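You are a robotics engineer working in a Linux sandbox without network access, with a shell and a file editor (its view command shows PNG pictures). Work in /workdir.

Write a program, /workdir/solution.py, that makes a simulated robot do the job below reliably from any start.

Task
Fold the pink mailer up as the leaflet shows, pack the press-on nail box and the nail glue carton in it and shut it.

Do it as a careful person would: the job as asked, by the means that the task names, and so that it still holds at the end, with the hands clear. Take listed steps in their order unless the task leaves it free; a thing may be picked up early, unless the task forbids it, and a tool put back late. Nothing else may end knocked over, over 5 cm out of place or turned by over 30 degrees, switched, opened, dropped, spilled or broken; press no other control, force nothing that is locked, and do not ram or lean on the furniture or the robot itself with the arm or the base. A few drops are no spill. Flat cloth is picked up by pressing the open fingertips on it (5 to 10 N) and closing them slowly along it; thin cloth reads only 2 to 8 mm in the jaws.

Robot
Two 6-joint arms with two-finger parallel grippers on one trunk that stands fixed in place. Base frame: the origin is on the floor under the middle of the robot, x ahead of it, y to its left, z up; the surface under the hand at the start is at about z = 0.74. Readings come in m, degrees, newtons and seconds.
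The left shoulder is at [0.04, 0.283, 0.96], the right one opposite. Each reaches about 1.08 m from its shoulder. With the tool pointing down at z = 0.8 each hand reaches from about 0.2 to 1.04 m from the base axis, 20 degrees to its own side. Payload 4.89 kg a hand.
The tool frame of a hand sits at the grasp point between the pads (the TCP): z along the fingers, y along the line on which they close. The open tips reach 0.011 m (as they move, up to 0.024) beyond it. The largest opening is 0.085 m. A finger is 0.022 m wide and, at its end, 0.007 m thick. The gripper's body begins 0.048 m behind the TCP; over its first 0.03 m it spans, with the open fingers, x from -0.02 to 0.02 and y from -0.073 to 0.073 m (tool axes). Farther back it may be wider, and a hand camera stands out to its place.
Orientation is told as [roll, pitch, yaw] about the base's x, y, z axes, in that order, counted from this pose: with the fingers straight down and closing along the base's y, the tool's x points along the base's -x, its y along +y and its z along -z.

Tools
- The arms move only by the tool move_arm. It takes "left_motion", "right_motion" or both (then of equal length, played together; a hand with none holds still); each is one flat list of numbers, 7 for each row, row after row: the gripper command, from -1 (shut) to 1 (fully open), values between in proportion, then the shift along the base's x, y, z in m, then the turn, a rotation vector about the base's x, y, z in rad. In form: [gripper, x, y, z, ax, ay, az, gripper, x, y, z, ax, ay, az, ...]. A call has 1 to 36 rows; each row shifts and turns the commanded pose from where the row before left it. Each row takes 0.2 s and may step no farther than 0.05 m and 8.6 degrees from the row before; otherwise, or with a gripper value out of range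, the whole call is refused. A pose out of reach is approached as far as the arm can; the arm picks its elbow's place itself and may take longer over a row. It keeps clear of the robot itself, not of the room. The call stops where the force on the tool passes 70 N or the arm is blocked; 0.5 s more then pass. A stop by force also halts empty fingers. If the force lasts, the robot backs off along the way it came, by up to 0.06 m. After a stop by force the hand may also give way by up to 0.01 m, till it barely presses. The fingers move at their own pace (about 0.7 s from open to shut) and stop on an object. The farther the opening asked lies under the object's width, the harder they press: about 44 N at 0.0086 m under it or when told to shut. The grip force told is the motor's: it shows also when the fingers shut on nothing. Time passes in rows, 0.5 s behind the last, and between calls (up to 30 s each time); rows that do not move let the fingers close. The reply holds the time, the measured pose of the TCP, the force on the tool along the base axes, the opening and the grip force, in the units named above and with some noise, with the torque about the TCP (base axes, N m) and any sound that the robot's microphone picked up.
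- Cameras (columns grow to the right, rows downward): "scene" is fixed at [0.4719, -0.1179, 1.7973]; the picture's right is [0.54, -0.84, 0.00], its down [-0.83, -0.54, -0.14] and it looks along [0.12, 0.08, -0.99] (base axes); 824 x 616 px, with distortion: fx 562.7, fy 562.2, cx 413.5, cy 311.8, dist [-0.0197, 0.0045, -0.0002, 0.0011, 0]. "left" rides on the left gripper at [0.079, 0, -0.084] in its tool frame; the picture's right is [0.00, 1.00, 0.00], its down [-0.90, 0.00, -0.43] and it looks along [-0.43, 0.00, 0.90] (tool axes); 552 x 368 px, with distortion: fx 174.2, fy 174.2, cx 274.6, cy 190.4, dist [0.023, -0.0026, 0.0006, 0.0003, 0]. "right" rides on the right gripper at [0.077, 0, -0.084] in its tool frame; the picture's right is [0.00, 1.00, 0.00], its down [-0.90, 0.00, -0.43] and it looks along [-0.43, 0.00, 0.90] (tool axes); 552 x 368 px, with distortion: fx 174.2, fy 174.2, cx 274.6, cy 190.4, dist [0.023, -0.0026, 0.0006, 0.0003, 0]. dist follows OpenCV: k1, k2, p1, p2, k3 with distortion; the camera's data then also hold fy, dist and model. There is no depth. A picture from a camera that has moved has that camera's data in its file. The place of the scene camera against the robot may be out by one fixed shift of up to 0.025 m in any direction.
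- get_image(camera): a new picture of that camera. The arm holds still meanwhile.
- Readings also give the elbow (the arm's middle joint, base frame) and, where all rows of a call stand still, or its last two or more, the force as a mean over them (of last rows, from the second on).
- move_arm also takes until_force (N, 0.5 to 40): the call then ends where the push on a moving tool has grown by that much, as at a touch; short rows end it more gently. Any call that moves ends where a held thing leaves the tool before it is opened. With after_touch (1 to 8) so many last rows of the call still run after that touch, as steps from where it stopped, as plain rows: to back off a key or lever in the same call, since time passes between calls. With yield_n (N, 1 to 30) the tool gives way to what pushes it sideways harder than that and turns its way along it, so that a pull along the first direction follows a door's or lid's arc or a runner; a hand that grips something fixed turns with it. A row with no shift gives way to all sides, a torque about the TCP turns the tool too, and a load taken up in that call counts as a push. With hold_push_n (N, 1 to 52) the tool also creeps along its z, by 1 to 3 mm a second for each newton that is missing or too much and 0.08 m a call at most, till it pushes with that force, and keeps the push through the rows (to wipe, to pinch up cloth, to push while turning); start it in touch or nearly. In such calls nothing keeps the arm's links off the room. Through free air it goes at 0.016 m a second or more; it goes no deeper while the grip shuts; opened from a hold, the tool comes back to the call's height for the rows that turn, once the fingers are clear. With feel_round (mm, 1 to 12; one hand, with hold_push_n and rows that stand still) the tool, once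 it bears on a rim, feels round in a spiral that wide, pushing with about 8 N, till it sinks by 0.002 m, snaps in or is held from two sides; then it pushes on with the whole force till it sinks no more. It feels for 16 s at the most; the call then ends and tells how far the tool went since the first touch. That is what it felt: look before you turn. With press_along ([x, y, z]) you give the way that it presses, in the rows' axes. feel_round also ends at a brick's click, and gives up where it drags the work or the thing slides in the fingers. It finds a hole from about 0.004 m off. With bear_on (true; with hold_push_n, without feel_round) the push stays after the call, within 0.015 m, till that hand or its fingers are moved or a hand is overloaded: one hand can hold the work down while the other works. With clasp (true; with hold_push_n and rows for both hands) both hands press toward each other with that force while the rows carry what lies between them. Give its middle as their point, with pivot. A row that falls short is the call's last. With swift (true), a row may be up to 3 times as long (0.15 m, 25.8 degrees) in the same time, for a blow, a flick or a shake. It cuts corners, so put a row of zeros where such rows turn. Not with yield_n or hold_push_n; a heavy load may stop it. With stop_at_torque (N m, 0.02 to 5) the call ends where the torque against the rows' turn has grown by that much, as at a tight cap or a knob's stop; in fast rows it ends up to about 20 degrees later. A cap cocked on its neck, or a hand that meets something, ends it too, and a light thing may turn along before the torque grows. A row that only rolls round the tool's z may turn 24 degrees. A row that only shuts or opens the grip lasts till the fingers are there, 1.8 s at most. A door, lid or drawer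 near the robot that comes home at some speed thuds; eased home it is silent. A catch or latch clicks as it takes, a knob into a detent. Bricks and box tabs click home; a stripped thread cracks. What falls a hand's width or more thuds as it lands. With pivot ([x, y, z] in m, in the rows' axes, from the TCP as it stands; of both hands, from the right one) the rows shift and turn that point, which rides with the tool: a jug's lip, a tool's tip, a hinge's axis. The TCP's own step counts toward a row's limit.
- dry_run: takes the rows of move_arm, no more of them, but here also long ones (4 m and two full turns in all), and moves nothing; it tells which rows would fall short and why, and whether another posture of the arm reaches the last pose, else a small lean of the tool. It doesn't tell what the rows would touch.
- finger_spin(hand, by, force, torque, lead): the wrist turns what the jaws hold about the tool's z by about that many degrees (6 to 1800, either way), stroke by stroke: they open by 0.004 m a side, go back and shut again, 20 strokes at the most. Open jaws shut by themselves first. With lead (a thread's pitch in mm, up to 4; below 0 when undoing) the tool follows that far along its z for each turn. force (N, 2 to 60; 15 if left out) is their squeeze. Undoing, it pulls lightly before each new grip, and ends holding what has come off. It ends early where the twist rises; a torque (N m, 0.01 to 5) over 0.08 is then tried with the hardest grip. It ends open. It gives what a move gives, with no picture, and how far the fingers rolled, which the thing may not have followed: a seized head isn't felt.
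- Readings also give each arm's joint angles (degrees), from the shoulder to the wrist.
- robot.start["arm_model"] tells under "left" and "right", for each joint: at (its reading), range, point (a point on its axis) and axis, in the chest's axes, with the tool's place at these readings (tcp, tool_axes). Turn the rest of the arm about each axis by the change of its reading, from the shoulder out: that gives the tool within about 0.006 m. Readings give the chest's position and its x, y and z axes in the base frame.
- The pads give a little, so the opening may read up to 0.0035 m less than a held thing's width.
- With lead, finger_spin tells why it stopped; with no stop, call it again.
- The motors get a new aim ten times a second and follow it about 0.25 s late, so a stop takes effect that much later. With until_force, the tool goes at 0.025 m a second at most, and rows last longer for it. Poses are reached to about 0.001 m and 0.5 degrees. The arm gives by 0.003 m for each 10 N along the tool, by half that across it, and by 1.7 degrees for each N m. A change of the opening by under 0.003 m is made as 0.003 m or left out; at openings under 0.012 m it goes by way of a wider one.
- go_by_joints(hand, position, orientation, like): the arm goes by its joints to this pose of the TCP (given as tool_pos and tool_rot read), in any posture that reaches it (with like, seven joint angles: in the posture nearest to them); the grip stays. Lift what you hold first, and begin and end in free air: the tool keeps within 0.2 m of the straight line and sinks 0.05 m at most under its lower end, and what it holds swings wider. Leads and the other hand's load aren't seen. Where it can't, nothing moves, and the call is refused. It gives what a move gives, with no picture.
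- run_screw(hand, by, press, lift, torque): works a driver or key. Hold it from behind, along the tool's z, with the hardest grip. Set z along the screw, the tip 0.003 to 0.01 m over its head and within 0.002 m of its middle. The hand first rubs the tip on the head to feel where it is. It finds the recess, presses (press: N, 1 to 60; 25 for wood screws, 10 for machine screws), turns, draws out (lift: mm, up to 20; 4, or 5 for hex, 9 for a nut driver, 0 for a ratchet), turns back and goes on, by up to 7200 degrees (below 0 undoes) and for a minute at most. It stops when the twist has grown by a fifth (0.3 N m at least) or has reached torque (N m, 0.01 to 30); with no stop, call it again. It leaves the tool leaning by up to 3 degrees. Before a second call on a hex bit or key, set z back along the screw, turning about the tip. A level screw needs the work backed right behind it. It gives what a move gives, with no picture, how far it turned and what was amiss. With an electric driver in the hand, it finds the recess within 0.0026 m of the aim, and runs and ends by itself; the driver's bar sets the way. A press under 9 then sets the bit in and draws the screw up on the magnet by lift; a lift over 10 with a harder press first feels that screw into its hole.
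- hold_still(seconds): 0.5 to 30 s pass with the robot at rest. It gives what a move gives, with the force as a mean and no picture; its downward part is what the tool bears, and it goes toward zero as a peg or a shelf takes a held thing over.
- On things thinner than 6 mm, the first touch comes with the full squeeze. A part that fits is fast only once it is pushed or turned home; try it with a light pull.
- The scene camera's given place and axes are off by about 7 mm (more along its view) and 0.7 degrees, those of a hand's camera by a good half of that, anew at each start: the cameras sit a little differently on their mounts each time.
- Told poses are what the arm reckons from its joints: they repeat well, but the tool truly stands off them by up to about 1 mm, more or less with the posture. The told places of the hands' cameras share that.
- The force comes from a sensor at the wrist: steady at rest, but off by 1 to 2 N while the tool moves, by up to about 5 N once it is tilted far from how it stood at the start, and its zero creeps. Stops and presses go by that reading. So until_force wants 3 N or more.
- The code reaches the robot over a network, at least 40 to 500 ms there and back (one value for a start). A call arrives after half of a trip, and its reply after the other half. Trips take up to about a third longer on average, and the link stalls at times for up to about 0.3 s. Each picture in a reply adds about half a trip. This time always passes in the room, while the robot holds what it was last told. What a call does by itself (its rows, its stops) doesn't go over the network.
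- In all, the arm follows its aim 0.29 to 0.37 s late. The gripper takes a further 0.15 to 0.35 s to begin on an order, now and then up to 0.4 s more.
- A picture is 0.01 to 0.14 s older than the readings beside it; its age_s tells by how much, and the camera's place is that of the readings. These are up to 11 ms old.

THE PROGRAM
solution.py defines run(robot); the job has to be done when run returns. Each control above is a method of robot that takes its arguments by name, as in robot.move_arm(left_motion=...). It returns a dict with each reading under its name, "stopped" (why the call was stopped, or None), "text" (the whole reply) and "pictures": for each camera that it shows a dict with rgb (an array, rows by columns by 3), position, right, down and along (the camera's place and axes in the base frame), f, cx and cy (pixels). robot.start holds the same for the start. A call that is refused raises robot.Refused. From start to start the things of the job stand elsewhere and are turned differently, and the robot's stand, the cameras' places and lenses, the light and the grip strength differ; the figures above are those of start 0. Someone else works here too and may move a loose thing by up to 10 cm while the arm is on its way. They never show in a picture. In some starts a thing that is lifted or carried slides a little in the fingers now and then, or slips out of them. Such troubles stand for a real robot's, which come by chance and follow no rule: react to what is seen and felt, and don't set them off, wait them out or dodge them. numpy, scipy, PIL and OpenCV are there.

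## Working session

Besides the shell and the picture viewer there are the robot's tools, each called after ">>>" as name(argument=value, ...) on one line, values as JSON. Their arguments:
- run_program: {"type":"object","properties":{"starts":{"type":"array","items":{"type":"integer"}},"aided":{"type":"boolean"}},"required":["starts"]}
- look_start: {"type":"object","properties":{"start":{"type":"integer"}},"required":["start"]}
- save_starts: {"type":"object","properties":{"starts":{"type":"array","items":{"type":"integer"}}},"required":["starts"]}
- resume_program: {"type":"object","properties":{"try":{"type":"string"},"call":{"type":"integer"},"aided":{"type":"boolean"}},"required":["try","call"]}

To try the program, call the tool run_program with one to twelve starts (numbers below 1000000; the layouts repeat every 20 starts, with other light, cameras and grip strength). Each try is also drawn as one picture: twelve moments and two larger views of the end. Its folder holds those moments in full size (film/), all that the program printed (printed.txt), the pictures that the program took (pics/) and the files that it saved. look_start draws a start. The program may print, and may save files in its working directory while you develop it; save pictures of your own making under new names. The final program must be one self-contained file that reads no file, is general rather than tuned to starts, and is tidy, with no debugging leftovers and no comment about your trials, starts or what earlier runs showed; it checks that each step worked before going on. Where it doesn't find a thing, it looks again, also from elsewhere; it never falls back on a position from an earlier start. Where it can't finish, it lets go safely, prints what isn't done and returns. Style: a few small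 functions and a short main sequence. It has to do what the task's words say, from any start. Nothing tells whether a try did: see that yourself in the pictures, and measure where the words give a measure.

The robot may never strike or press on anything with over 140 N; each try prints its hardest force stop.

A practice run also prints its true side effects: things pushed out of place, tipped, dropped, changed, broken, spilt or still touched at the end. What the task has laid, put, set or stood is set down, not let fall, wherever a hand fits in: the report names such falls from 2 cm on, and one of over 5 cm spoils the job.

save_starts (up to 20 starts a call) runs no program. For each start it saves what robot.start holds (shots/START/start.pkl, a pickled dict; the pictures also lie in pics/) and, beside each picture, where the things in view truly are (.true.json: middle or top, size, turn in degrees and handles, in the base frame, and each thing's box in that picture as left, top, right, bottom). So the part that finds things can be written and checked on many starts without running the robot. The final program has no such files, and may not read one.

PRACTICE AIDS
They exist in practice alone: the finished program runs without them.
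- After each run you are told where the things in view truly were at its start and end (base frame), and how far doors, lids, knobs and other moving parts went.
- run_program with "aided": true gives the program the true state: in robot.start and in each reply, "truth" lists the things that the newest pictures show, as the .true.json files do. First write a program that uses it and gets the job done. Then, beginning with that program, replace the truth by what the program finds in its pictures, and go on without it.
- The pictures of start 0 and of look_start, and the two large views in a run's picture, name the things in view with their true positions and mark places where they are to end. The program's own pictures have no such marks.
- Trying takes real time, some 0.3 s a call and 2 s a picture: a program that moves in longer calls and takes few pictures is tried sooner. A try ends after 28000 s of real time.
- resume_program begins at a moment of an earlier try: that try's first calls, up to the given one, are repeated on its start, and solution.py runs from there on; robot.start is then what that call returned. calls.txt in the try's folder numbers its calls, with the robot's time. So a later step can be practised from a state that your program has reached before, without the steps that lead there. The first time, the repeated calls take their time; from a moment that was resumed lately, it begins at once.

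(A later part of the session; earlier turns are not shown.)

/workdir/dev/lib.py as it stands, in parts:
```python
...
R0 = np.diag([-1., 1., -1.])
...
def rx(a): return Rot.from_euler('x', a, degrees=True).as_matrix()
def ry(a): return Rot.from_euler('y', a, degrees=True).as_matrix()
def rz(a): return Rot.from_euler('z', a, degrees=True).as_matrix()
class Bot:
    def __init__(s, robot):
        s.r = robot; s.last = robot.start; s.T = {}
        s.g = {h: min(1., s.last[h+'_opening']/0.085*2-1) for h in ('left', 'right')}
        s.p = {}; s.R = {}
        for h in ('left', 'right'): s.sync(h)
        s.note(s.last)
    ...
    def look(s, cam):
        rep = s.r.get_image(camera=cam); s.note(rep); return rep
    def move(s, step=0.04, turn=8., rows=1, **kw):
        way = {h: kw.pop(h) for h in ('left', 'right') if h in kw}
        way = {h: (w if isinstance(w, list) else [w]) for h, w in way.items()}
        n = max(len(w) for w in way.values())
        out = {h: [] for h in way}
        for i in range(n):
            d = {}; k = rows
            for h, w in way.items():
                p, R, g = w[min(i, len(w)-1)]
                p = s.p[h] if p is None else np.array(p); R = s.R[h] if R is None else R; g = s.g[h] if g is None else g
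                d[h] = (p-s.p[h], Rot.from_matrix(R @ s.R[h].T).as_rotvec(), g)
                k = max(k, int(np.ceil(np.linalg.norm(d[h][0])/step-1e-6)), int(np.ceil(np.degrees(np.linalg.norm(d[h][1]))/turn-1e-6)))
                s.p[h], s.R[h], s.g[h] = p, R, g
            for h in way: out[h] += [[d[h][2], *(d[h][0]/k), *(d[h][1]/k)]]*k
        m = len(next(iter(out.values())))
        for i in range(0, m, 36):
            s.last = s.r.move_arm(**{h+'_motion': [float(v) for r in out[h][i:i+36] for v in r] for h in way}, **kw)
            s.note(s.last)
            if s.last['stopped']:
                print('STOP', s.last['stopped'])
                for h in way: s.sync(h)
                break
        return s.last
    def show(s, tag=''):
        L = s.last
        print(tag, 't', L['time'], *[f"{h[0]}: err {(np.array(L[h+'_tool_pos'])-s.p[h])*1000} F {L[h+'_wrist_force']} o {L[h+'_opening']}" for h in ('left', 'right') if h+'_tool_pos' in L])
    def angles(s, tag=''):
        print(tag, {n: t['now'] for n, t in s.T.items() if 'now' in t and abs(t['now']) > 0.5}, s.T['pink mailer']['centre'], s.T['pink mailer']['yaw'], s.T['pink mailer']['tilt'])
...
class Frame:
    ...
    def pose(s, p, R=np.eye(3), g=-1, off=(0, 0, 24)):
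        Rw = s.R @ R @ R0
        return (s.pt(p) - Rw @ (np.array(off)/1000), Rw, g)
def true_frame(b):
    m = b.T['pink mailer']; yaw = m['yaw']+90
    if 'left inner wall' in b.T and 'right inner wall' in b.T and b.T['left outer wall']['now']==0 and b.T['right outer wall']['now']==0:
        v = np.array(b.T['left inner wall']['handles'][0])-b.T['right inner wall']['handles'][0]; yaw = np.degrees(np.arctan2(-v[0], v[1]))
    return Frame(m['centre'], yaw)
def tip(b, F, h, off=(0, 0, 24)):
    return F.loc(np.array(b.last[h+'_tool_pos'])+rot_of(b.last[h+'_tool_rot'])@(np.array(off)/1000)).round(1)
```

>>> run_program(starts=[9], aided=true)

```text
start 9: the program ran to its end; ended at 30 s after 23 calls; force stops 0; side effects: mailer is still touched; mailer front is still touched; picture: runs/004_start9/film.png
truly, at the start (base frame, m): pink mailer middle [0.503, -0.05, 0.741], turned -90.0 degrees; press-on nail box middle [0.596, 0.234, 0.748], turned 58.0 degrees; pink mailer inside top [0.507, -0.051, 0.743], turned -90.0 degrees; nail glue carton middle [0.575, -0.335, 0.748], turned -110.0 degrees; pink mailer right inner wall middle [0.502, -0.239, 0.741], turned to 0.0 degrees (shut 90.0, open 0.0); pink mailer right back ear middle [0.584, -0.165, 0.741], turned to 0.0 degrees (shut 90.0, open 0.0); pink mailer right wall top middle [0.502, -0.206, 0.741], turned to 0.0 degrees (shut 90.0, open 0.0); pink mailer right lid wing middle [0.668, -0.155, 0.741], turned to 0.0 degrees (shut 90.0, open 0.0); pink mailer left inner wall middle [0.504, 0.138, 0.741], turned to 0.0 degrees (shut 90.0, open 0.0); pink mailer left wall top middle [0.504, 0.105, 0.741], turned to 0.0 degrees (shut 90.0, open 0.0); pink mailer right outer wall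 middle [0.502, -0.173, 0.741], turned to -0.0 degrees (shut 90.0, open 0.0); pink mailer left outer wall middle [0.503, 0.073, 0.741], turned to -0.0 degrees (shut 90.0, open 0.0); pink mailer left back ear middle [0.585, 0.063, 0.741], turned to 0.0 degrees (shut 90.0, open 0.0); pink mailer left front ear middle [0.421, 0.064, 0.741], turned to -0.0 degrees (shut 90.0, open 0.0); pink mailer right front ear middle [0.42, -0.164, 0.741], turned to -0.0 degrees (shut 90.0, open 0.0); pink mailer left lid wing middle [0.669, 0.052, 0.741], turned to 0.0 degrees (shut 90.0, open 0.0)
truly, at the end (base frame, m): pink mailer middle [0.512, -0.05, 0.751], turned -89.0 degrees; press-on nail box middle [0.596, 0.234, 0.748], turned 58.0 degrees; pink mailer inside top [0.517, -0.05, 0.752], turned -89.0 degrees; nail glue carton middle [0.575, -0.335, 0.748], turned -110.0 degrees; pink mailer back wall middle [0.595, -0.049, 0.742], turned to 10.5 degrees (shut 90.0, open 0.0); pink mailer front wall middle [0.432, -0.052, 0.771], turned to 9.6 degrees (shut 90.0, open 0.0); pink mailer right front ear middle [0.435, -0.165, 0.771], turned to 0.0 degrees (shut 90.0, open 0.0); pink mailer left back ear middle [0.592, 0.065, 0.742], turned to 0.0 degrees (shut 90.0, open 0.0); pink mailer left outer wall middle [0.51, 0.073, 0.752], turned to 1.7 degrees (shut 90.0, open 0.0); pink mailer lid middle [0.677, -0.047, 0.742], turned to 0.2 degrees (shut 90.0, open 0.0); pink mailer right back ear middle [0.596, -0.162, 0.742], turned to 0.0 degrees (shut 90.0, open 0.0); pink mailer right outer wall middle [0.515, -0.173, 0.752], turned to 1.5 degrees (shut 90.0, open 0.0); pink mailer left front ear middle [0.431, 0.062, 0.771], turned to -0.0 degrees (shut 90.0, open 0.0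); pink mailer left wall top middle [0.51, 0.106, 0.753], turned to -0.0 degrees (shut 90.0, open 0.0); pink mailer left lid wing middle [0.675, 0.057, 0.742], turned to 0.0 degrees (shut 90.0, open 0.0); pink mailer right lid wing middle [0.679, -0.151, 0.742], turned to 0.0 degrees (shut 90.0, open 0.0)
truly, parts that move: pink mailer right inner wall turns from 90 (shut) to 0 (open) degrees: 0 at the start, 0 to 0 on the way, 0 at the end; pink mailer right back ear turns from 90 (shut) to 0 (open) degrees: 0 at the start, 0 to 0 on the way, 0 at the end; pink mailer right wall top turns from 90 (shut) to 0 (open) degrees: 0 at the start, 0 to 0 on the way, 0 at the end; pink mailer right lid wing turns from 90 (shut) to 0 (open) degrees: 0 at the start, 0 to 0 on the way, 0 at the end; pink mailer left inner wall turns from 90 (shut) to 0 (open) degrees: 0 at the start, 0 to 0 on the way, 0 at the end; pink mailer left wall top turns from 90 (shut) to 0 (open) degrees: 0 at the start, 0 to 0 on the way, -0 at the end; pink mailer right outer wall turns from 90 (shut) to 0 (open) degrees: -0 at the start, -0 to 1.5 on the way, 1.5 at the end; pink mailer left outer wall turns from 90 (shut) to 0 (open) degrees: -0 at the start, -0 to 1.7 on the way, 1.7 at the end
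r t 6.5 l: err [0. 0. 0.] F [-0.2, 0.5, 1.8] o 0.0851 r: err [-0.3821  0.3887 -0.5   ] F [0.0, -0.2, 0.2] o 0.0
[40.7 10.1  6.5]
 t 8.1 l: err [-0.1 -0.1  3.6] F [-3.0, 2.2, 10.3] o 0.0857 r: err [-0.5821  0.3887 -0.4   ] F [0.0, -0.2, 0.5] o 0.0
[40.6 10.   6.1]
 t 9.2 l: err [-0.1 -0.1  3.6] F [-2.8, 2.0, 10.4] o 0.0857 r: err [-0.8821  0.6887  0.1   ] F [0.2, 0.1, 0.0] o 0.0
[-128.9  -24.3    0.8]
 t 10.8 l: err [-0.1 -0.1  3.6] F [-2.6, 2.1, 9.9] o 0.0857 r: err [-0.4821  1.1078  0.    ] F [-0.1, -0.4, 0.4] o 0.0
[-124.5  -23.9    0.7]
 t 12.3 l: err [ 0.1 -0.1  3.6] F [-2.5, 1.7, 10.0] o 0.0857 r: err [-0.8821  0.3126  0.3   ] F [-1.5, -0.2, 0.3] o 0.0
[-123.9  -24.7    1. ]
 t 13.9 l: err [ 0.7 -0.2  3.8] F [-0.6, 1.1, 8.8] o 0.0857 r: err [-1.0821  0.2174 -0.2   ] F [-2.4, 0.0, 0.4] o 0.0
[-123.1  -24.8    0.5]
 t 15.4 l: err [ 0.8 -0.2  3.7] F [-0.4, 0.9, 9.0] o 0.0857 r: err [-1.4821  0.3198 -0.3   ] F [-3.2, -0.5, 0.4] o 0.0
[-123.1  -24.7    0.4]
4 t 17.1 l: err [ 1.  -0.2  3.8] F [0.4, 1.0, 8.9] o 0.0857 r: err [-1.3246  0.3204 -0.7808] F [-3.8, -1.4, -1.0] o 0.0
 {'back wall': 1.1} [0.504, -0.051, 0.743] -90.0 1
8 t 19.3 l: err [ 1.2 -0.2  3.8] F [0.3, 0.9, 9.0] o 0.0857 r: err [-1.5514  0.5225 -0.3416] F [-3.1, -1.2, -1.2] o 0.0
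 {'front wall': 0.9, 'back wall': 2.4} [0.504, -0.051, 0.744] -90.0 2
12 t 21.4 l: err [ 1.6 -0.2  3.7] F [1.4, 0.7, 9.0] o 0.0857 r: err [-1.6604  0.4259 -0.5628] F [-3.4, -0.9, -1.0] o 0.0
 {'left outer wall': 0.6, 'front wall': 1.5, 'back wall': 3.6} [0.504, -0.051, 0.745] -90.0 4
18 t 23.5 l: err [ 1.8 -0.2  3.8] F [2.1, 0.8, 8.8] o 0.0857 r: err [-2.4452  0.2334 -0.7775] F [-6.3, -2.1, -0.3] o 0.0
 {'right outer wall': 0.9, 'left outer wall': 0.9, 'front wall': 2.3, 'back wall': 5.2} [0.505, -0.051, 0.746] -90.0 5
25 t 25.6 l: err [ 2.4 -0.2  3.9] F [4.2, 0.9, 8.6] o 0.0857 r: err [-3.063  -0.1541 -1.3232] F [-9.2, -1.1, -0.5] o 0.0
 {'right outer wall': 0.9, 'left outer wall': 1.0, 'front wall': 3.5, 'back wall': 6.8} [0.506, -0.051, 0.748] -90.0 7
35 t 27.8 l: err [3.6 0.1 4.1] F [7.3, 1.8, 7.7] o 0.0857 r: err [-3.4615 -0.1297 -0.8542] F [-11.5, -2.3, 0.2] o 0.0
 {'right outer wall': 1.3, 'left outer wall': 1.4, 'front wall': 6.3, 'back wall': 9.1} [0.509, -0.05, 0.75] -90.0 9
45 t 29.9 l: err [4.  0.2 4.5] F [8.7, 2.1, 8.0] o 0.086 r: err [-4.5161 -0.8984 -1.5657] F [-12.4, -3.3, 0.9] o 0.0
 {'right outer wall': 1.5, 'left outer wall': 1.7, 'front wall': 9.6, 'back wall': 10.5} [0.512, -0.05, 0.751] -89.0 11
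```

```bash
cd /workdir; head -c 2200 $(ls -d runs/* | tail -1)/printed.txt
```

```text
 t 3.1 l: err [0.0905 0.409  0.0634] F [-0.1, 1.0, 0.5] o 0.0851 r: err [-0.2821  0.4887  0.3   ] F [0.3, -0.7, 0.1] o 0.0
 t 4.5 l: err [ 0.4905  0.209  -0.0366] F [0.4, 0.8, 0.2] o 0.0851 r: err [-0.3821  0.3887 -0.6   ] F [0.0, -0.4, 0.1] o 0.0
STOP stopped in row 6 (left hand): the force on the tool changed by as much as was asked; the commanded pose now lies on the row's line, as far along as the tool got
floor t 6.5 l: err [0. 0. 0.] F [-0.2, 0.5, 1.8] o 0.0851 r: err [-0.3821  0.3887 -0.5   ] F [0.0, -0.2, 0.2] o 0.0
[40.7 10.1  6.5]
 t 8.1 l: err [-0.1 -0.1  3.6] F [-3.0, 2.2, 10.3] o 0.0857 r: err [-0.5821  0.3887 -0.4   ] F [0.0, -0.2, 0.5] o 0.0
[40.6 10.   6.1]
 t 9.2 l: err [-0.1 -0.1  3.6] F [-2.8, 2.0, 10.4] o 0.0857 r: err [-0.8821  0.6887  0.1   ] F [0.2, 0.1, 0.0] o 0.0
[-128.9  -24.3    0.8]
 t 10.8 l: err [-0.1 -0.1  3.6] F [-2.6, 2.1, 9.9] o 0.0857 r: err [-0.4821  1.1078  0.    ] F [-0.1, -0.4, 0.4] o 0.0
[-124.5  -23.9    0.7]
 t 12.3 l: err [ 0.1 -0.1  3.6] F [-2.5, 1.7, 10.0] o 0.0857 r: err [-0.8821  0.3126  0.3   ] F [-1.5, -0.2, 0.3] o 0.0
[-123.9  -24.7    1. ]
 t 13.9 l: err [ 0.7 -0.2  3.8] F [-0.6, 1.1, 8.8] o 0.0857 r: err [-1.0821  0.2174 -0.2   ] F [-2.4, 0.0, 0.4] o 0.0
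[-123.1  -24.8    0.5]
 t 15.4 l: err [ 0.8 -0.2  3.7] F [-0.4, 0.9, 9.0] o 0.0857 r: err [-1.4821  0.3198 -0.3   ] F [-3.2, -0.5, 0.4] o 0.0
[-123.1  -24.7    0.4]
4 t 17.1 l: err [ 1.  -0.2  3.8] F [0.4, 1.0, 8.9] o 0.0857 r: err [-1.3246  0.3204 -0.7808] F [-3.8, -1.4, -1.0] o 0.0
 {'back wall': 1.1} [0.504, -0.051, 0.743] -90.0 1
8 t 19.3 l: err [ 1.2 -0.2  3.8] F [0.3, 0.9, 9.0] o 0.0857 r: err [-1.5514  0.5225 -0.3416] F [-3.1, -1.2, -1.2] o 0.0
 {'front wall': 0.9, 'back wall': 2.4} [0.504, -0.051, 0.744] -90.0 2
12 t 21.4 l: err [ 1.6 -0.2  3.7] F [1.4, 0.7, 9.0] o 0.0857 r: err [-1.6604  0.4259 -0.5628] F [-3.4, -0.9, -1.0] o 0.0
 {'left outer wall': 0.6, 'front wall': 1.5, 'back wall': 3.6} [0.504, -0.051, 0.745] -90.0 4
18 t 23.5 l: err [ 1.8 -0.2  3.8] F [2.1, 0.8, 8.8] o 0.0857 r: err [-2.4452  0.2334 -0.7775] F [-6.3, -2.1, -0.3] o 0.0
 {'right outer wall': 0.9, 'left outer wall': 0.9, 'front wall': 2.3, 'back wall': 5.2} [0.505, -0.051, 0.746] -9
```

```bash
cd /workdir/dev; python3 - <<'E'
s=open('lib.py').read()
s=s.replace("print('STOP', s.last['stopped'])","print('STOP', s.last['stopped'][:70]) if 'as was asked' not in s.last['stopped'] else 0")
s=s.replace("err {(np.array(L[h+'_tool_pos'])-s.p[h])*1000}","e {((np.array(L[h+'_tool_pos'])-s.p[h])*1000).round(1).tolist()}")
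open('lib.py','w').write(s)
E
cat > e3.py <<'E'
def run(robot):
    b = Bot(robot); F = true_frame(b)
    RL = ry(35); RR = rx(0)
    o=(0,0,11)
    b.move(left=F.pose((-32,35,80),RL,1,o), right=F.pose((-128,-65,60),RR)); b.show()
    b.move(left=F.pose((-32,35,14),RL,1,o), right=F.pose((-128,-65,8),RR)); b.show()
    b.move(left=F.pose((-32,35,-5),RL,1,o), until_force=5, step=0.002); print(tip(b,F,'left',o))
    b.move(left=(b.p['left']-[0,0,0.005],None,None), rows=3); b.show(); print(tip(b,F,'left',o))
    b.move(right=F.pose((-128,-65,0.8),RR))
    r = 58.5
    def at(a, comp=0., d=0.):
        t=np.radians(a)
        if a<=90: return F.pose((-54-r*np.cos(t)-1.5*np.sin(t)-11+comp,-65,0.8+r*np.sin(t)-d),RR)
        return F.pose((-54-48*np.cos(t)-1.5*np.sin(t)-11,-65,1.5+48*np.sin(t)-1.5*np.cos(t)),RR)
    def rep(tag):
        b.move(right=[(None,None,None)]*3); b.show(tag); b.look('right'); b.angles()
    b.move(right=at(0,2),step=0.002); rep(0)
    for a0,a1 in ((0,10),(10,20),(20,30),(30,45),(45,60)):
        b.move(right=[at(a,2) for a in np.arange(a0+2.5,a1+.1,2.5)]); rep(a1)
    b.move(right=[at(60,0,10),at(60,-40,25)],step=0.01); rep('free')
    b.move(right=[at(60,0,15)]+[at(a,0,10) for a in (70,80,90)],step=0.01); rep(90)
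    b.move(right=[at(90,-45,25)],step=0.01); rep('free')
    robot.hold_still(seconds=15); rep('wait')
    b.move(right=[at(90,0,10),at(100),at(110)],step=0.01); rep(110)
    b.move(right=[at(90,-45,20)],step=0.01); rep('free')
    b.move(right=[at(90,0,10),at(100),at(110)],step=0.01); rep(110)
    b.move(right=[at(90,-45,20)],step=0.01); rep('free')
E
cat lib.py e3.py > ../solution.py
```

```text
(no output)
```

>>> run_program(starts=[9], aided=true)

```text
start 9: the program ran to its end; ended at 80 s after 47 calls; force stops 0; side effects: mailer is still touched; picture: runs/005_start9/film.png
truly, at the start (base frame, m): pink mailer middle [0.503, -0.05, 0.741], turned -90.0 degrees; press-on nail box middle [0.596, 0.234, 0.748], turned 58.0 degrees; pink mailer inside top [0.507, -0.051, 0.743], turned -90.0 degrees; nail glue carton middle [0.575, -0.335, 0.748], turned -110.0 degrees; pink mailer right inner wall middle [0.502, -0.239, 0.741], turned to 0.0 degrees (shut 90.0, open 0.0); pink mailer right back ear middle [0.584, -0.165, 0.741], turned to 0.0 degrees (shut 90.0, open 0.0); pink mailer right wall top middle [0.502, -0.206, 0.741], turned to 0.0 degrees (shut 90.0, open 0.0); pink mailer right lid wing middle [0.668, -0.155, 0.741], turned to 0.0 degrees (shut 90.0, open 0.0); pink mailer left inner wall middle [0.504, 0.138, 0.741], turned to 0.0 degrees (shut 90.0, open 0.0); pink mailer left wall top middle [0.504, 0.105, 0.741], turned to 0.0 degrees (shut 90.0, open 0.0); pink mailer right outer wall middle [0.502, -0.173, 0.741], turned to -0.0 degrees (shut 90.0, open 0.0); pink mailer left outer wall middle [0.503, 0.073, 0.741], turned to -0.0 degrees (shut 90.0, open 0.0); pink mailer left back ear middle [0.585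, 0.063, 0.741], turned to 0.0 degrees (shut 90.0, open 0.0); pink mailer left front ear middle [0.421, 0.064, 0.741], turned to -0.0 degrees (shut 90.0, open 0.0); pink mailer right front ear middle [0.42, -0.164, 0.741], turned to -0.0 degrees (shut 90.0, open 0.0); pink mailer left lid wing middle [0.669, 0.052, 0.741], turned to 0.0 degrees (shut 90.0, open 0.0)
truly, at the end (base frame, m): pink mailer middle [0.504, -0.05, 0.741], turned -90.0 degrees; press-on nail box middle [0.596, 0.234, 0.748], turned 58.0 degrees; pink mailer inside top [0.508, -0.05, 0.743], turned -90.0 degrees; nail glue carton middle [0.575, -0.335, 0.748], turned -110.0 degrees; pink mailer front wall middle [0.42, -0.051, 0.742], turned to 0.0 degrees (shut 90.0, open 0.0); pink mailer right front ear middle [0.421, -0.164, 0.742], turned to 0.0 degrees (shut 90.0, open 0.0); pink mailer left outer wall middle [0.504, 0.073, 0.742], turned to 0.0 degrees (shut 90.0, open 0.0); pink mailer left front ear middle [0.421, 0.063, 0.742], turned to 0.0 degrees (shut 90.0, open 0.0); pink mailer back wall middle [0.587, -0.05, 0.741], turned to -0.0 degrees (shut 90.0, open 0.0); pink mailer left wall top middle [0.504, 0.105, 0.742], turned to -0.0 degrees (shut 90.0, open 0.0); pink mailer left back ear middle [0.586, 0.063, 0.742], turned to 0.0 degrees (shut 90.0, open 0.0); pink mailer right outer wall middle [0.504, -0.173, 0.741], turned to 0.0 degrees (shut 90.0, open 0.0); pink mailer left inner wall middle [0.504, 0.138, 0.742], turned to -0.0 degrees (shut 90.0, open 0.0); pink mailer right wall top middle [0.504, -0.206, 0.741], turned to -0.0 degrees (shut 90.0, open 0.0); pink mailer right inner wall middle [0.504, -0.239, 0.741], turned to 0.0 degrees (shut 90.0, open 0.0);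 pink mailer right back ear middle [0.586, -0.164, 0.742], turned to 0.0 degrees (shut 90.0, open 0.0)
truly, parts that move: pink mailer right inner wall turns from 90 (shut) to 0 (open) degrees: 0 at the start, 0 to 0 on the way, 0 at the end; pink mailer right back ear turns from 90 (shut) to 0 (open) degrees: 0 at the start, 0 to 0 on the way, 0 at the end; pink mailer right wall top turns from 90 (shut) to 0 (open) degrees: 0 at the start, 0 to 0 on the way, -0 at the end; pink mailer right lid wing turns from 90 (shut) to 0 (open) degrees: 0 at the start, 0 to 0 on the way, 0 at the end; pink mailer left inner wall turns from 90 (shut) to 0 (open) degrees: 0 at the start, 0 to 0 on the way, -0 at the end; pink mailer left wall top turns from 90 (shut) to 0 (open) degrees: 0 at the start, 0 to 0 on the way, -0 at the end; pink mailer right outer wall turns from 90 (shut) to 0 (open) degrees: -0 at the start, -0 to -0 on the way, 0 at the end; pink mailer left outer wall turns from 90 (shut) to 0 (open) degrees: -0 at the start, -0 to -0 on the way, 0 at the end
 t 2.9 l: e [0.4, -0.3, 0.2] F [0.4, 1.2, 0.0] o 0.0851 r: e [-0.1, 0.4, 1.0] F [0.5, -0.2, 0.0] o 0.0
 t 4.3 l: e [1.2, -0.1, -0.3] F [0.1, 1.1, 0.3] o 0.0851 r: e [0.5, 0.6, 0.8] F [0.1, -0.2, 0.6] o 0.0
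[-31.   34.7   9.1]
 t 7.8 l: e [0.0, -0.1, 4.5] F [-2.9, 2.8, 14.5] o 0.0857 r: e [0.0, 0.5, 0.8] F [-0.2, -0.1, 0.6] o 0.0
[-31.   34.6   8.6]
0 t 12.3 l: e [0.4, -0.2, 4.5] F [0.8, 0.5, 13.6] o 0.0857 r: e [-1.4, 0.5, 0.8] F [-3.1, -0.2, 0.1] o 0.0
 {} [0.504, -0.05, 0.741] -90.0 0
10 t 16.0 l: e [0.4, -0.1, 4.5] F [0.6, 1.2, 13.8] o 0.0857 r: e [-0.1, 0.1, 0.4] F [-0.4, 0.5, -0.3] o 0.0
 {} [0.504, -0.05, 0.741] -90.0 0
20 t 19.7 l: e [0.4, -0.1, 4.5] F [0.2, 1.2, 13.8] o 0.0857 r: e [-0.5, 0.8, 0.9] F [-0.1, -0.1, -0.4] o 0.0
 {} [0.504, -0.05, 0.741] -90.0 0
30 t 23.3 l: e [0.5, -0.1, 4.5] F [0.3, 1.0, 14.1] o 0.0857 r: e [-0.3, 0.4, 0.6] F [-0.4, -0.5, -0.3] o 0.0
 {} [0.504, -0.05, 0.741] -90.0 0
45 t 27.4 l: e [0.4, -0.1, 4.5] F [0.6, 1.3, 13.8] o 0.0857 r: e [-0.1, 0.4, 1.1] F [-0.7, 0.1, -0.7] o 0.0
 {} [0.504, -0.05, 0.741] -90.0 0
60 t 31.6 l: e [0.4, -0.1, 4.5] F [0.6, 1.0, 13.8] o 0.0857 r: e [-0.5, 0.7, 0.9] F [-0.6, 0.0, -0.4] o 0.0
 {} [0.504, -0.05, 0.741] -90.0 0
free t 35.9 l: e [0.4, -0.1, 4.5] F [0.4, 1.1, 13.5] o 0.0857 r: e [-0.1, 0.7, 0.8] F [0.8, 0.1, 0.2] o 0.0
 {} [0.504, -0.05, 0.741] -90.0 0
90 t 40.9 l: e [0.5, -0.1, 4.5] F [0.4, 1.2, 13.7] o 0.0857 r: e [0.0, 1.0, 0.6] F [-0.3, -0.2, 0.1] o 0.0
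 {} [0.504, -0.05, 0.741] -90.0 0
free t 44.8 l: e [0.5, -0.1, 4.5] F [0.2, 1.4, 13.8] o 0.0857 r: e [0.1, 0.5, 1.0] F [0.2, 0.1, 0.0] o 0.0
 {} [0.504, -0.05, 0.741] -90.0 0
wait t 62.5 l: e [0.4, -0.1, 4.5] F [0.6, 1.2, 13.8] o 0.0857 r: e [0.1, 0.5, 1.0] F [0.5, 0.2, 0.2] o 0.0
 {} [0.504, -0.05, 0.741] -90.0 0
110 t 66.8 l: e [0.4, -0.1, 4.5] F [0.7, 1.1, 13.8] o 0.0857 r: e [-0.2, 1.4, 0.6] F [-0.6, -0.1, 0.0] o 0.0
 {} [0.504, -0.05, 0.741] -90.0 0
free t 71.1 l: e [0.4, -0.1, 4.5] F [0.6, 1.3, 14.0] o 0.0857 r: e [-0.2, 0.9, 1.1] F [0.9, 0.0, -0.3] o 0.0
 {} [0.504, -0.05, 0.741] -90.0 0
110 t 75.5 l: e [0.4, -0.1, 4.5] F [0.6, 1.2, 13.7] o 0.0857 r: e [0.2, 1.1, 1.3] F [-0.5, 0.2, -0.1] o 0.0
 {} [0.504, -0.05, 0.741] -90.0 0
free t 79.7 l: e [0.4, -0.1, 4.5] F [0.7, 1.1, 13.9] o 0.0857 r: e [0.0, 0.3, 1.4] F [0.7, 0.3, -0.2] o 0.0
 {} [0.504, -0.05, 0.741] -90.0 0
```

```bash
cd /workdir; head -c -1800 $(ls -d runs/* | tail -1)/printed.txt
```

```text
 t 2.9 l: e [0.4, -0.3, 0.2] F [0.4, 1.2, 0.0] o 0.0851 r: e [-0.1, 0.4, 1.0] F [0.5, -0.2, 0.0] o 0.0
 t 4.3 l: e [1.2, -0.1, -0.3] F [0.1, 1.1, 0.3] o 0.0851 r: e [0.5, 0.6, 0.8] F [0.1, -0.2, 0.6] o 0.0
[-31.   34.7   9.1]
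 t 7.8 l: e [0.0, -0.1, 4.5] F [-2.9, 2.8, 14.5] o 0.0857 r: e [0.0, 0.5, 0.8] F [-0.2, -0.1, 0.6] o 0.0
[-31.   34.6   8.6]
0 t 12.3 l: e [0.4, -0.2, 4.5] F [0.8, 0.5, 13.6] o 0.0857 r: e [-1.4, 0.5, 0.8] F [-3.1, -0.2, 0.1] o 0.0
 {} [0.504, -0.05, 0.741] -90.0 0
10 t 16.0 l: e [0.4, -0.1, 4.5] F [0.6, 1.2, 13
```

```bash
cd /workdir/dev; python3 - <<'E'
s=open('lib.py').read()
s=s.replace("print(tag, 't', L['time'],","print(tag, 't', L['time'], round(time.time()-s.t0),")
s=s.replace("s.r = robot;","s.r = robot; s.t0 = time.time();")
open('lib.py','w').write(s)
E
cat > e3.py <<'E'
def run(robot):
    b = Bot(robot); F = true_frame(b)
    RL = ry(35); RR = rx(0)
    o=(0,0,11)
    b.move(left=[F.pose((-33,35,60),RL,1,o),F.pose((-33,35,14),RL,1,o)], right=[F.pose((-128,-65,60),RR),F.pose((-128,-65,5),RR)]); b.show()
    b.move(left=F.pose((-33,35,0),RL,1,o),step=0.004); b.show()
    dz=tip(b,F,'right')[2]-5
    b.move(right=F.pose((-128,-65,0.3-dz),RR))
    r = 58.5
    def at(a, comp=0., d=0.):
        t=np.radians(a)
        if a<=90: return F.pose((-54-r*np.cos(t)-1.5*np.sin(t)-11+comp,-65,0.3-dz+r*np.sin(t)-d),RR)
        return F.pose((-54-48*np.cos(t)-1.5*np.sin(t)-11,-65,1.5+48*np.sin(t)-1.5*np.cos(t)),RR)
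    def rep(tag):
        b.show(tag); print(tip(b,F,'right'),b.last['right_torque']); b.look('right'); b.angles()
    b.move(right=at(0,5),step=0.003); rep(0)
    for a0,a1 in ((0,5),(5,10),(10,20),(20,30),(30,45),(45,60)):
        b.move(right=[at(a,5 if a<30 else 3) for a in list(np.arange(a0+2.5,a1+.1,2.5))+[a1,a1]]); rep(a1)
        if b.T['front wall']['now']<0.5: return
    b.move(right=[at(60,0,10),at(60,-25,30)],step=0.01); rep('free')
    b.move(right=[at(60,0,15)]+[at(a,0,10) for a in (70,80,90,90,90)],step=0.01); rep(90)
    b.move(right=[at(90,-45,25)],step=0.01); rep('free')
    robot.hold_still(seconds=5); rep('wait')
    b.move(right=[at(90,0,10),at(100),at(110),at(110),at(110)],step=0.01); rep(110)
    b.move(right=[at(90,-45,20)],step=0.01); rep('free')
E
cat lib.py e3.py > ../solution.py
```

```text
(no output)
```

>>> run_program(starts=[9], aided=true)

```text
start 9: the program ran to its end; ended at 44 s after 29 calls; force stops 0; side effects: mailer is still touched; picture: runs/006_start9/film.png
truly, at the start (base frame, m): pink mailer middle [0.503, -0.05, 0.741], turned -90.0 degrees; press-on nail box middle [0.596, 0.234, 0.748], turned 58.0 degrees; pink mailer inside top [0.507, -0.051, 0.743], turned -90.0 degrees; nail glue carton middle [0.575, -0.335, 0.748], turned -110.0 degrees; pink mailer right inner wall middle [0.502, -0.239, 0.741], turned to 0.0 degrees (shut 90.0, open 0.0); pink mailer right back ear middle [0.584, -0.165, 0.741], turned to 0.0 degrees (shut 90.0, open 0.0); pink mailer right wall top middle [0.502, -0.206, 0.741], turned to 0.0 degrees (shut 90.0, open 0.0); pink mailer right lid wing middle [0.668, -0.155, 0.741], turned to 0.0 degrees (shut 90.0, open 0.0); pink mailer left inner wall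 middle [0.504, 0.138, 0.741], turned to 0.0 degrees (shut 90.0, open 0.0); pink mailer left wall top middle [0.504, 0.105, 0.741], turned to 0.0 degrees (shut 90.0, open 0.0); pink mailer right outer wall middle [0.502, -0.173, 0.741], turned to -0.0 degrees (shut 90.0, open 0.0); pink mailer left outer wall middle [0.503, 0.073, 0.741], turned to -0.0 degrees (shut 90.0, open 0.0); pink mailer left back ear middle [0.585, 0.063, 0.741], turned to 0.0 degrees (shut 90.0, open 0.0); pink mailer left front ear middle [0.421, 0.064, 0.741], turned to -0.0 degrees (shut 90.0, open 0.0); pink mailer right front ear middle [0.42, -0.164, 0.741], turned to -0.0 degrees (shut 90.0, open 0.0); pink mailer left lid wing middle [0.669, 0.052, 0.741], turned to 0.0 degrees (shut 90.0, open 0.0)
truly, at the end (base frame, m): pink mailer middle [0.505, -0.05, 0.741], turned -90.0 degrees; press-on nail box middle [0.596, 0.234, 0.748], turned 58.0 degrees; pink mailer inside top [0.509, -0.05, 0.743], turned -90.0 degrees; nail glue carton middle [0.575, -0.335, 0.748], turned -110.0 degrees; pink mailer front wall middle [0.422, -0.051, 0.742], turned to 0.5 degrees (shut 90.0, open 0.0); pink mailer right front ear middle [0.424, -0.165, 0.742], turned to 0.0 degrees (shut 90.0, open 0.0); pink mailer left outer wall middle [0.504, 0.073, 0.742], turned to 0.0 degrees (shut 90.0, open 0.0); pink mailer left front ear middle [0.422, 0.063, 0.742], turned to 0.0 degrees (shut 90.0, open 0.0); pink mailer back wall middle [0.588, -0.05, 0.741], turned to -0.0 degrees (shut 90.0, open 0.0); pink mailer left wall top middle [0.504, 0.106, 0.742], turned to -0.0 degrees (shut 90.0, open 0.0); pink mailer left back ear middle [0.586, 0.064, 0.742], turned to 0.0 degrees (shut 90.0, open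 0.0); pink mailer right outer wall middle [0.506, -0.173, 0.741], turned to 0.0 degrees (shut 90.0, open 0.0); pink mailer left inner wall middle [0.503, 0.138, 0.742], turned to -0.0 degrees (shut 90.0, open 0.0); pink mailer right wall top middle [0.506, -0.206, 0.742], turned to -0.0 degrees (shut 90.0, open 0.0); pink mailer right inner wall middle [0.506, -0.238, 0.742], turned to -0.0 degrees (shut 90.0, open 0.0); pink mailer right back ear middle [0.588, -0.163, 0.742], turned to 0.0 degrees (shut 90.0, open 0.0)
truly, parts that move: pink mailer right inner wall turns from 90 (shut) to 0 (open) degrees: 0 at the start, 0 to 0 on the way, -0 at the end; pink mailer right back ear turns from 90 (shut) to 0 (open) degrees: 0 at the start, 0 to 0 on the way, 0 at the end; pink mailer right wall top turns from 90 (shut) to 0 (open) degrees: 0 at the start, 0 to 0 on the way, -0 at the end; pink mailer right lid wing turns from 90 (shut) to 0 (open) degrees: 0 at the start, 0 to 0 on the way, 0 at the end; pink mailer left inner wall turns from 90 (shut) to 0 (open) degrees: 0 at the start, 0 to 0 on the way, -0 at the end; pink mailer left wall top turns from 90 (shut) to 0 (open) degrees: 0 at the start, 0 to 0 on the way, -0 at the end; pink mailer right outer wall turns from 90 (shut) to 0 (open) degrees: -0 at the start, -0 to -0 on the way, 0 at the end; pink mailer left outer wall turns from 90 (shut) to 0 (open) degrees: -0 at the start, -0 to -0 on the way, 0 at the end
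0] F [0.0, 0.1, 0.1] o 0.0
0 t 8.0 36 l: e [1.7, -0.4, 8.2] F [-3.7, 3.0, 22.7] o 0.0857 r: e [-3.1, -0.6, 0.7] F [-5.6, -2.1, 1.8] o 0.0
[-121.8  -65.7    0. ] [-0.05, 0.04, -0.03]
 {} [0.504, -0.05, 0.741] -90.0 0
5 t 10.1 53 l: e [1.8, -0.4, 8.2] F [-1.9, 1.6, 22.4] o 0.0857 r: e [-2.7, -0.5, -0.6] F [-4.8, -2.7, -1.2] o 0.0
[-121.3  -65.6    3.8] [0.0, 0.13, -0.06]
 {'front wall': 3.6} [0.505, -0.05, 0.741] -90.0 0
10 t 12.2 66 l: e [1.8, -0.4, 8.2] F [-1.8, 1.7, 22.1] o 0.0857 r: e [-0.3, -0.2, 0.6] F [-0.2, -0.1, -0.2] o 0.0
[-118.2  -65.2   10.1] [0.0, -0.03, 0.0]
 {} [0.505, -0.05, 0.741] -90.0 0
20 t 14.8 77 l: e [1.8, -0.4, 8.2] F [-1.9, 1.6, 22.2] o 0.0857 r: e [-0.3, 0.2, 0.7] F [-0.3, 0.1, -0.3] o 0.0
[-115.8  -64.8   20. ] [0.01, -0.05, -0.02]
 {} [0.505, -0.05, 0.741] -90.0 0
30 t 17.4 90 l: e [1.8, -0.4, 8.2] F [-1.9, 1.5, 22.1] o 0.0857 r: e [0.1, 0.3, 0.7] F [-0.4, -0.1, -0.5] o 0.0
[-113.3  -64.7   29.2] [0.03, -0.05, -0.01]
 {} [0.505, -0.05, 0.741] -90.0 0
45 t 20.3 104 l: e [1.9, -0.4, 8.2] F [-2.1, 1.6, 22.0] o 0.0857 r: e [-0.3, 0.2, 0.6] F [-0.3, 0.0, -0.5] o 0.0
[-104.7  -64.8   41.3] [-0.01, -0.04, -0.04]
 {} [0.505, -0.05, 0.741] -90.0 0
60 t 23.2 115 l: e [1.9, -0.4, 8.2] F [-2.0, 1.7, 22.1] o 0.0857 r: e [-0.1, 0.1, 0.7] F [-0.6, -0.1, -0.1] o 0.0
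[-92.7 -64.9  50.7] [0.02, -0.1, 0.02]
 {} [0.505, -0.05, 0.741] -90.0 0
free t 25.8 125 l: e [1.9, -0.5, 8.2] F [-1.7, 1.4, 22.4] o 0.0857 r: e [-0.0, 0.1, 1.0] F [0.4, -0.1, 0.2] o 0.0
[-120.6  -64.9   21. ] [0.02, 0.07, 0.01]
 {} [0.505, -0.05, 0.741] -90.0 0
90 t 29.3 138 l: e [1.9, -0.5, 8.2] F [-1.8, 1.4, 22.3] o 0.0857 r: e [0.1, 0.5, 0.5] F [-0.7, 0.1, -0.1] o 0.0
[-66.4 -64.5  48.3] [0.0, -0.06, 0.01]
 {} [0.505, -0.05, 0.741] -90.0 0
free t 31.7 148 l: e [1.9, -0.5, 8.2] F [-1.9, 1.6, 22.1] o 0.0857 r: e [0.2, 0.4, 0.5] F [0.8, -0.3, 0.5] o 0.0
[-111.3  -64.6   33.3] [0.08, 0.11, 0.02]
 {} [0.505, -0.05, 0.741] -90.0 0
wait t 31.7 169 l: e [1.9, -0.5, 8.2] F [-1.9, 1.6, 22.1] o 0.0857 r: e [0.2, 0.4, 0.5] F [0.8, -0.3, 0.5] o 0.0
[-111.3  -64.6   33.3] [0.08, 0.11, 0.02]
 {} [0.505, -0.05, 0.741] -90.0 0
110 t 40.9 182 l: e [1.9, -0.5, 8.2] F [-1.6, 1.5, 22.3] o 0.0857 r: e [-0.3, 0.5, 1.0] F [-0.9, -0.2, 0.2] o 0.0
[-50.3 -64.5  48.1] [0.04, -0.11, 0.0]
 {} [0.505, -0.05, 0.741] -90.0 0
free t 43.6 194 l: e [1.9, -0.5, 8.2] F [-1.7, 1.5, 22.1] o 0.0857 r: e [0.3, 0.2, 1.0] F [0.6, 0.2, 0.3] o 0.0
[-111.2  -64.8   38.8] [-0.02, 0.09, 0.03]
 {} [0.505, -0.05, 0.741] -90.0 0
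```

```bash
cd /workdir; f=$(ls -d runs/* | tail -1)/printed.txt; head -c -3800 $f
```

```text
(no output)
```

```bash
cd /workdir/dev; cat > e4.py <<'E'
def run(robot):
    b = Bot(robot); F = true_frame(b)
    # close views of the right hand from the left hand's camera
    P=np.array([0.45,-0.1,0.90])
    RLc = rz(-90)@ry(-64.5)@R0
    def camat(pos): return (np.array(pos)-RLc@np.array([0.079,0,-0.084]),RLc,1)
    b.move(left=camat(P+[0,0.17,0.0]), right=(P+[0,0,0.0],rz(-90)@R0,1)); b.show()
    pickle.dump(b.look('left'), open('g1.pkl','wb'))
    b.move(right=(None,None,-1),rows=4); pickle.dump(b.look('left'), open('g2.pkl','wb'))
    b.move(left=camat(P+[0,0.2,0.06]),right=(None,R0,-1)); pickle.dump(b.look('left'), open('g3.pkl','wb'))
    b.move(left=(np.array([0.45,0.3,1.0]),R0,1), right=(np.array([0.45,-0.40,0.85]),R0,1))
    o=np.array([0,-42.5,11])
    for th in (8,20,32,44,56):
        R=rx(th)
        b.move(right=F.pose((-60,-330,2+7*np.sin(np.radians(th))),R,1,o))
        b.move(right=F.pose((-60,-330,-6),R,1,o),until_force=3,step=0.001)
        print(th,tip(b,F,'right',o),b.last['right_wrist_force'],b.last['right_opening'])
        b.move(right=(b.p['right']+[0,0,0.008],None,None))
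E
cat lib.py e4.py > ../solution.py
```

```text
(no output)
```

>>> run_program(starts=[9], aided=true)

```text
start 9: the program ran to its end; ended at 37 s after 22 calls; force stops 0; side effects: none; picture: runs/007_start9/film.png
truly, at the start (base frame, m): pink mailer middle [0.503, -0.05, 0.741], turned -90.0 degrees; press-on nail box middle [0.596, 0.234, 0.748], turned 58.0 degrees; pink mailer inside top [0.507, -0.051, 0.743], turned -90.0 degrees; nail glue carton middle [0.575, -0.335, 0.748], turned -110.0 degrees; pink mailer right inner wall middle [0.502, -0.239, 0.741], turned to 0.0 degrees (shut 90.0, open 0.0); pink mailer right back ear middle [0.584, -0.165, 0.741], turned to 0.0 degrees (shut 90.0, open 0.0); pink mailer right wall top middle [0.502, -0.206, 0.741], turned to 0.0 degrees (shut 90.0, open 0.0); pink mailer right lid wing middle [0.668, -0.155, 0.741], turned to 0.0 degrees (shut 90.0, open 0.0); pink mailer left inner wall middle [0.504, 0.138, 0.741], turned to 0.0 degrees (shut 90.0, open 0.0); pink mailer left wall top middle [0.504, 0.105, 0.741], turned to 0.0 degrees (shut 90.0, open 0.0); pink mailer right outer wall middle [0.502, -0.173, 0.741], turned to -0.0 degrees (shut 90.0, open 0.0); pink mailer left outer wall middle [0.503, 0.073, 0.741], turned to -0.0 degrees (shut 90.0, open 0.0); pink mailer left back ear middle [0.585, 0.063, 0.741], turned to 0.0 degrees (shut 90.0, open 0.0); pink mailer left front ear middle [0.421, 0.064, 0.741], turned to -0.0 degrees (shut 90.0, open 0.0); pink mailer right front ear middle [0.42, -0.164, 0.741], turned to -0.0 degrees (shut 90.0, open 0.0); pink mailer left lid wing middle [0.669, 0.052, 0.741], turned to 0.0 degrees (shut 90.0, open 0.0)
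truly, at the end (base frame, m): pink mailer middle [0.503, -0.05, 0.741], turned -90.0 degrees; press-on nail box middle [0.596, 0.234, 0.748], turned 58.0 degrees; pink mailer inside top [0.507, -0.051, 0.743], turned -90.0 degrees; nail glue carton middle [0.575, -0.335, 0.748], turned -110.0 degrees; pink mailer right inner wall middle [0.502, -0.239, 0.741], turned to 0.0 degrees (shut 90.0, open 0.0); pink mailer right wall top middle [0.502, -0.206, 0.741], turned to 0.0 degrees (shut 90.0, open 0.0); pink mailer right outer wall middle [0.502, -0.173, 0.741], turned to -0.0 degrees (shut 90.0, open 0.0); pink mailer right front ear middle [0.42, -0.164, 0.741], turned to -0.0 degrees (shut 90.0, open 0.0); pink mailer right back ear middle [0.584, -0.165, 0.741], turned to 0.0 degrees (shut 90.0, open 0.0); pink mailer left inner wall middle [0.504, 0.138, 0.741], turned to 0.0 degrees (shut 90.0, open 0.0); pink mailer right lid wing middle [0.668, -0.155, 0.741], turned to 0.0 degrees (shut 90.0, open 0.0); pink mailer front wall middle [0.42, -0.05, 0.741], turned to 0.0 degrees (shut 90.0, open 0.0); pink mailer left wall top middle [0.504, 0.105, 0.741], turned to 0.0 degrees (shut 90.0, open 0.0); pink mailer left outer wall middle [0.503, 0.073, 0.741], turned to -0.0 degrees (shut 90.0, open 0.0); pink mailer back wall middle [0.586, -0.051, 0.741], turned to -0.0 degrees (shut 90.0, open 0.0); pink mailer left front ear middle [0.421, 0.064, 0.741], turned to -0.0 degrees (shut 90.0, open 0.0)
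truly, parts that move: pink mailer right inner wall turns from 90 (shut) to 0 (open) degrees: 0 at the start, 0 to 0 on the way, 0 at the end; pink mailer right back ear turns from 90 (shut) to 0 (open) degrees: 0 at the start, 0 to 0 on the way, 0 at the end; pink mailer right wall top turns from 90 (shut) to 0 (open) degrees: 0 at the start, 0 to 0 on the way, 0 at the end; pink mailer right lid wing turns from 90 (shut) to 0 (open) degrees: 0 at the start, 0 to 0 on the way, 0 at the end; pink mailer left inner wall turns from 90 (shut) to 0 (open) degrees: 0 at the start, 0 to 0 on the way, 0 at the end; pink mailer left wall top turns from 90 (shut) to 0 (open) degrees: 0 at the start, 0 to 0 on the way, 0 at the end; pink mailer right outer wall turns from 90 (shut) to 0 (open) degrees: -0 at the start, -0 to -0 on the way, -0 at the end; pink mailer left outer wall turns from 90 (shut) to 0 (open) degrees: -0 at the start, -0 to -0 on the way, -0 at the end
 t 3.8 11 l: e [0.4, 0.8, -0.0] F [0.9, -0.9, 4.4] o 0.0851 r: e [-0.3, 0.1, -0.3] F [0.5, -0.4, -0.3] o 0.0851
8 [ -59.9 -329.9    0.4] [0.1, 0.0, 0.7] 0.0851
20 [ -59.7 -329.9    1.6] [0.5, 0.7, 1.1] 0.0851
32 [ -60.3 -330.1    2.7] [0.0, 1.9, 0.6] 0.0851
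44 [ -59.8 -329.7    3.2] [0.2, 2.2, 1.8] 0.0851
56 [ -59.9 -330.1    6.1] [0.0, 2.6, 0.9] 0.0851
```

```bash
cd /workdir; cd $(ls -d runs/* | tail -1); python3 -c "
import pickle,numpy as np,cv2
o=[]
for n in 'g1 g2 g3'.split():
    p=pickle.load(open(n+'.pkl','rb'))['pictures']['left']
    im=p['rgb'][::-1,::-1][20:260,170:380]
    o.append(cv2.resize((255*(im/255)**0.5).astype(np.uint8),None,fx=3,fy=3,interpolation=cv2.INTER_CUBIC))
cv2.imwrite('/workdir/view/a.png',np.hstack(o)[...,::-1])"
```

```text
(no output)
```

View /workdir/view/a.png

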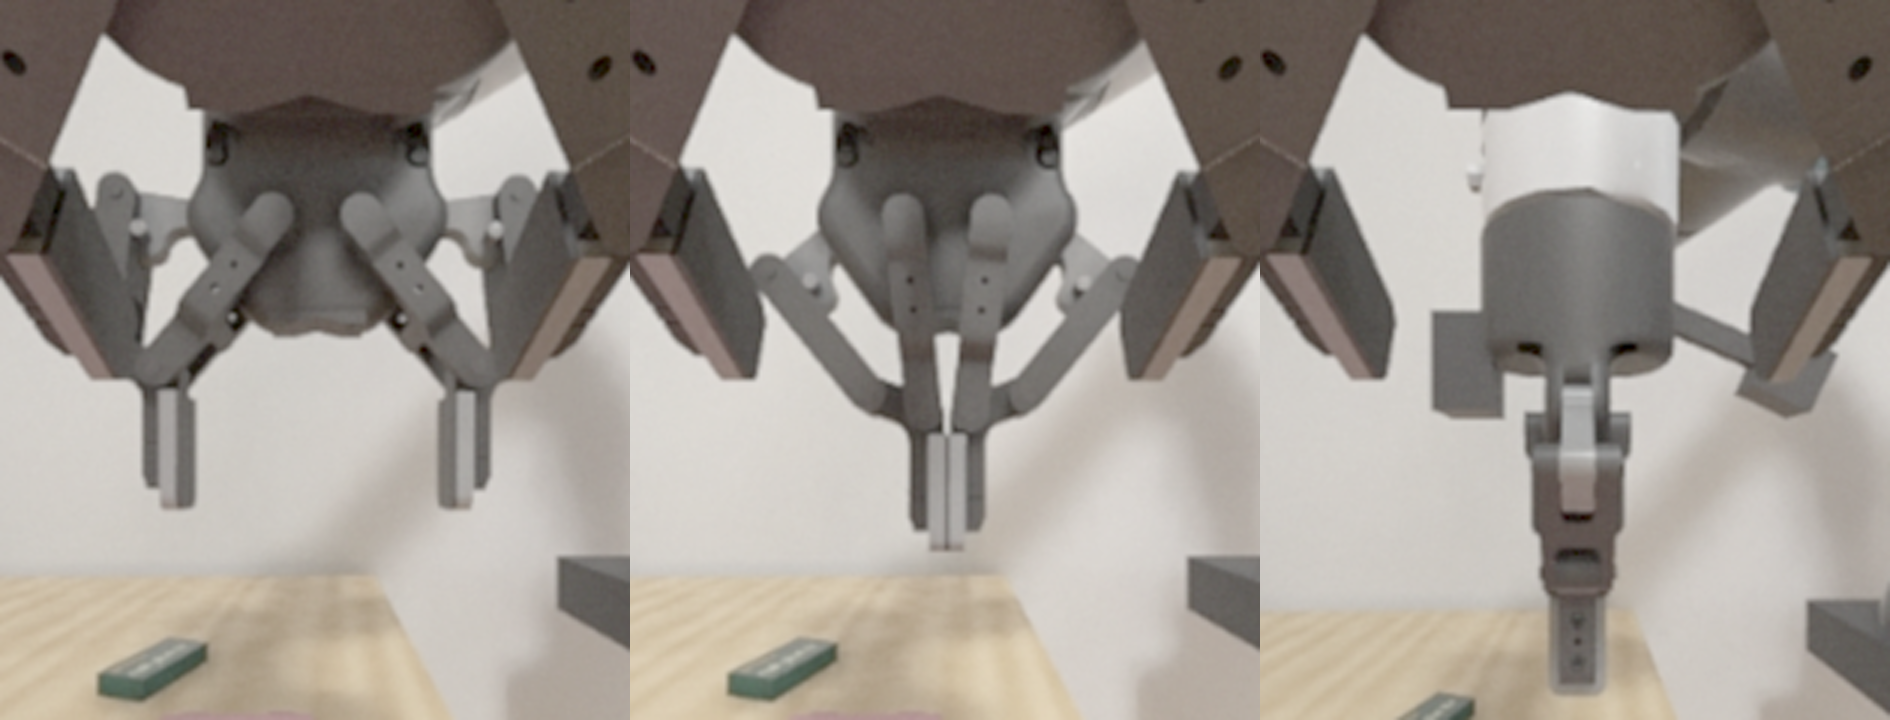

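```bash
cd /workdir/dev; cat > e3.py <<'E'
def run(robot):
    b = Bot(robot); F = true_frame(b)
    RL = ry(35); RR = rx(0); V=-25
    o=(0,0,11)
    b.move(left=[F.pose((-33,V,60),RL,1,o),F.pose((-33,V,14),RL,1,o)], right=[F.pose((-128,V,60),RR),F.pose((-128,V,5),RR)]); b.show()
    dz=tip(b,F,'right')[2]-5
    b.move(left=F.pose((-33,V,-4),RL,1,o),right=F.pose((-126,V,0.2-dz),RR),step=0.006); b.show()
    r = 58.5
    def at(a, comp=0., d=0., lean=0):
        t=np.radians(a)
        if a<=60: return F.pose((-54-r*np.cos(t)-1.5*np.sin(t)+comp,V,0.2-dz+r*np.sin(t)-d),ry(-lean),-1,(-11,0,24))
        return F.pose((-54-48*np.cos(t)-1.5*np.sin(t)+comp,V,1.5+48*np.sin(t)-1.5*np.cos(t)),ry(-lean),-1,(-11,0,24))
    def rep(tag):
        b.show(tag); print(tip(b,F,'right',(-11,0,24)),b.last['right_torque']); b.look('right'); b.angles()
    b.move(right=at(0,9),step=0.004); rep(0)
    for a0,a1,c in ((0,10,9),(10,20,7),(20,35,5),(35,50,3)):
        b.move(right=[at(a,c) for a in list(np.arange(a0+5,a1+.1,5))+[a1,a1]]); rep(a1)
        if b.T['front wall']['now']<1: return
    b.move(right=[at(50,0,10),at(50,-15,25,15),at(50,-30,35,30)],step=0.01); rep('free')
    b.move(right=[at(45,0,12,30)]+[at(a,2,0,30) for a in (70,80,90,90,90)],step=0.01); rep(90)
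    b.move(right=[at(60,-15,25,30)],step=0.01); rep('free')
    b.last=robot.hold_still(seconds=4); rep('wait')
    b.move(right=[at(70,0,0,30),at(90,0,0,35),at(110,2,0,40),at(110,2,0,40),at(110,2,0,40)],step=0.01); rep(110)
    b.move(right=[at(70,-15,20,30)],step=0.01); rep('free')
E
cat lib.py e3.py > ../solution.py
```

```text
(no output)
```

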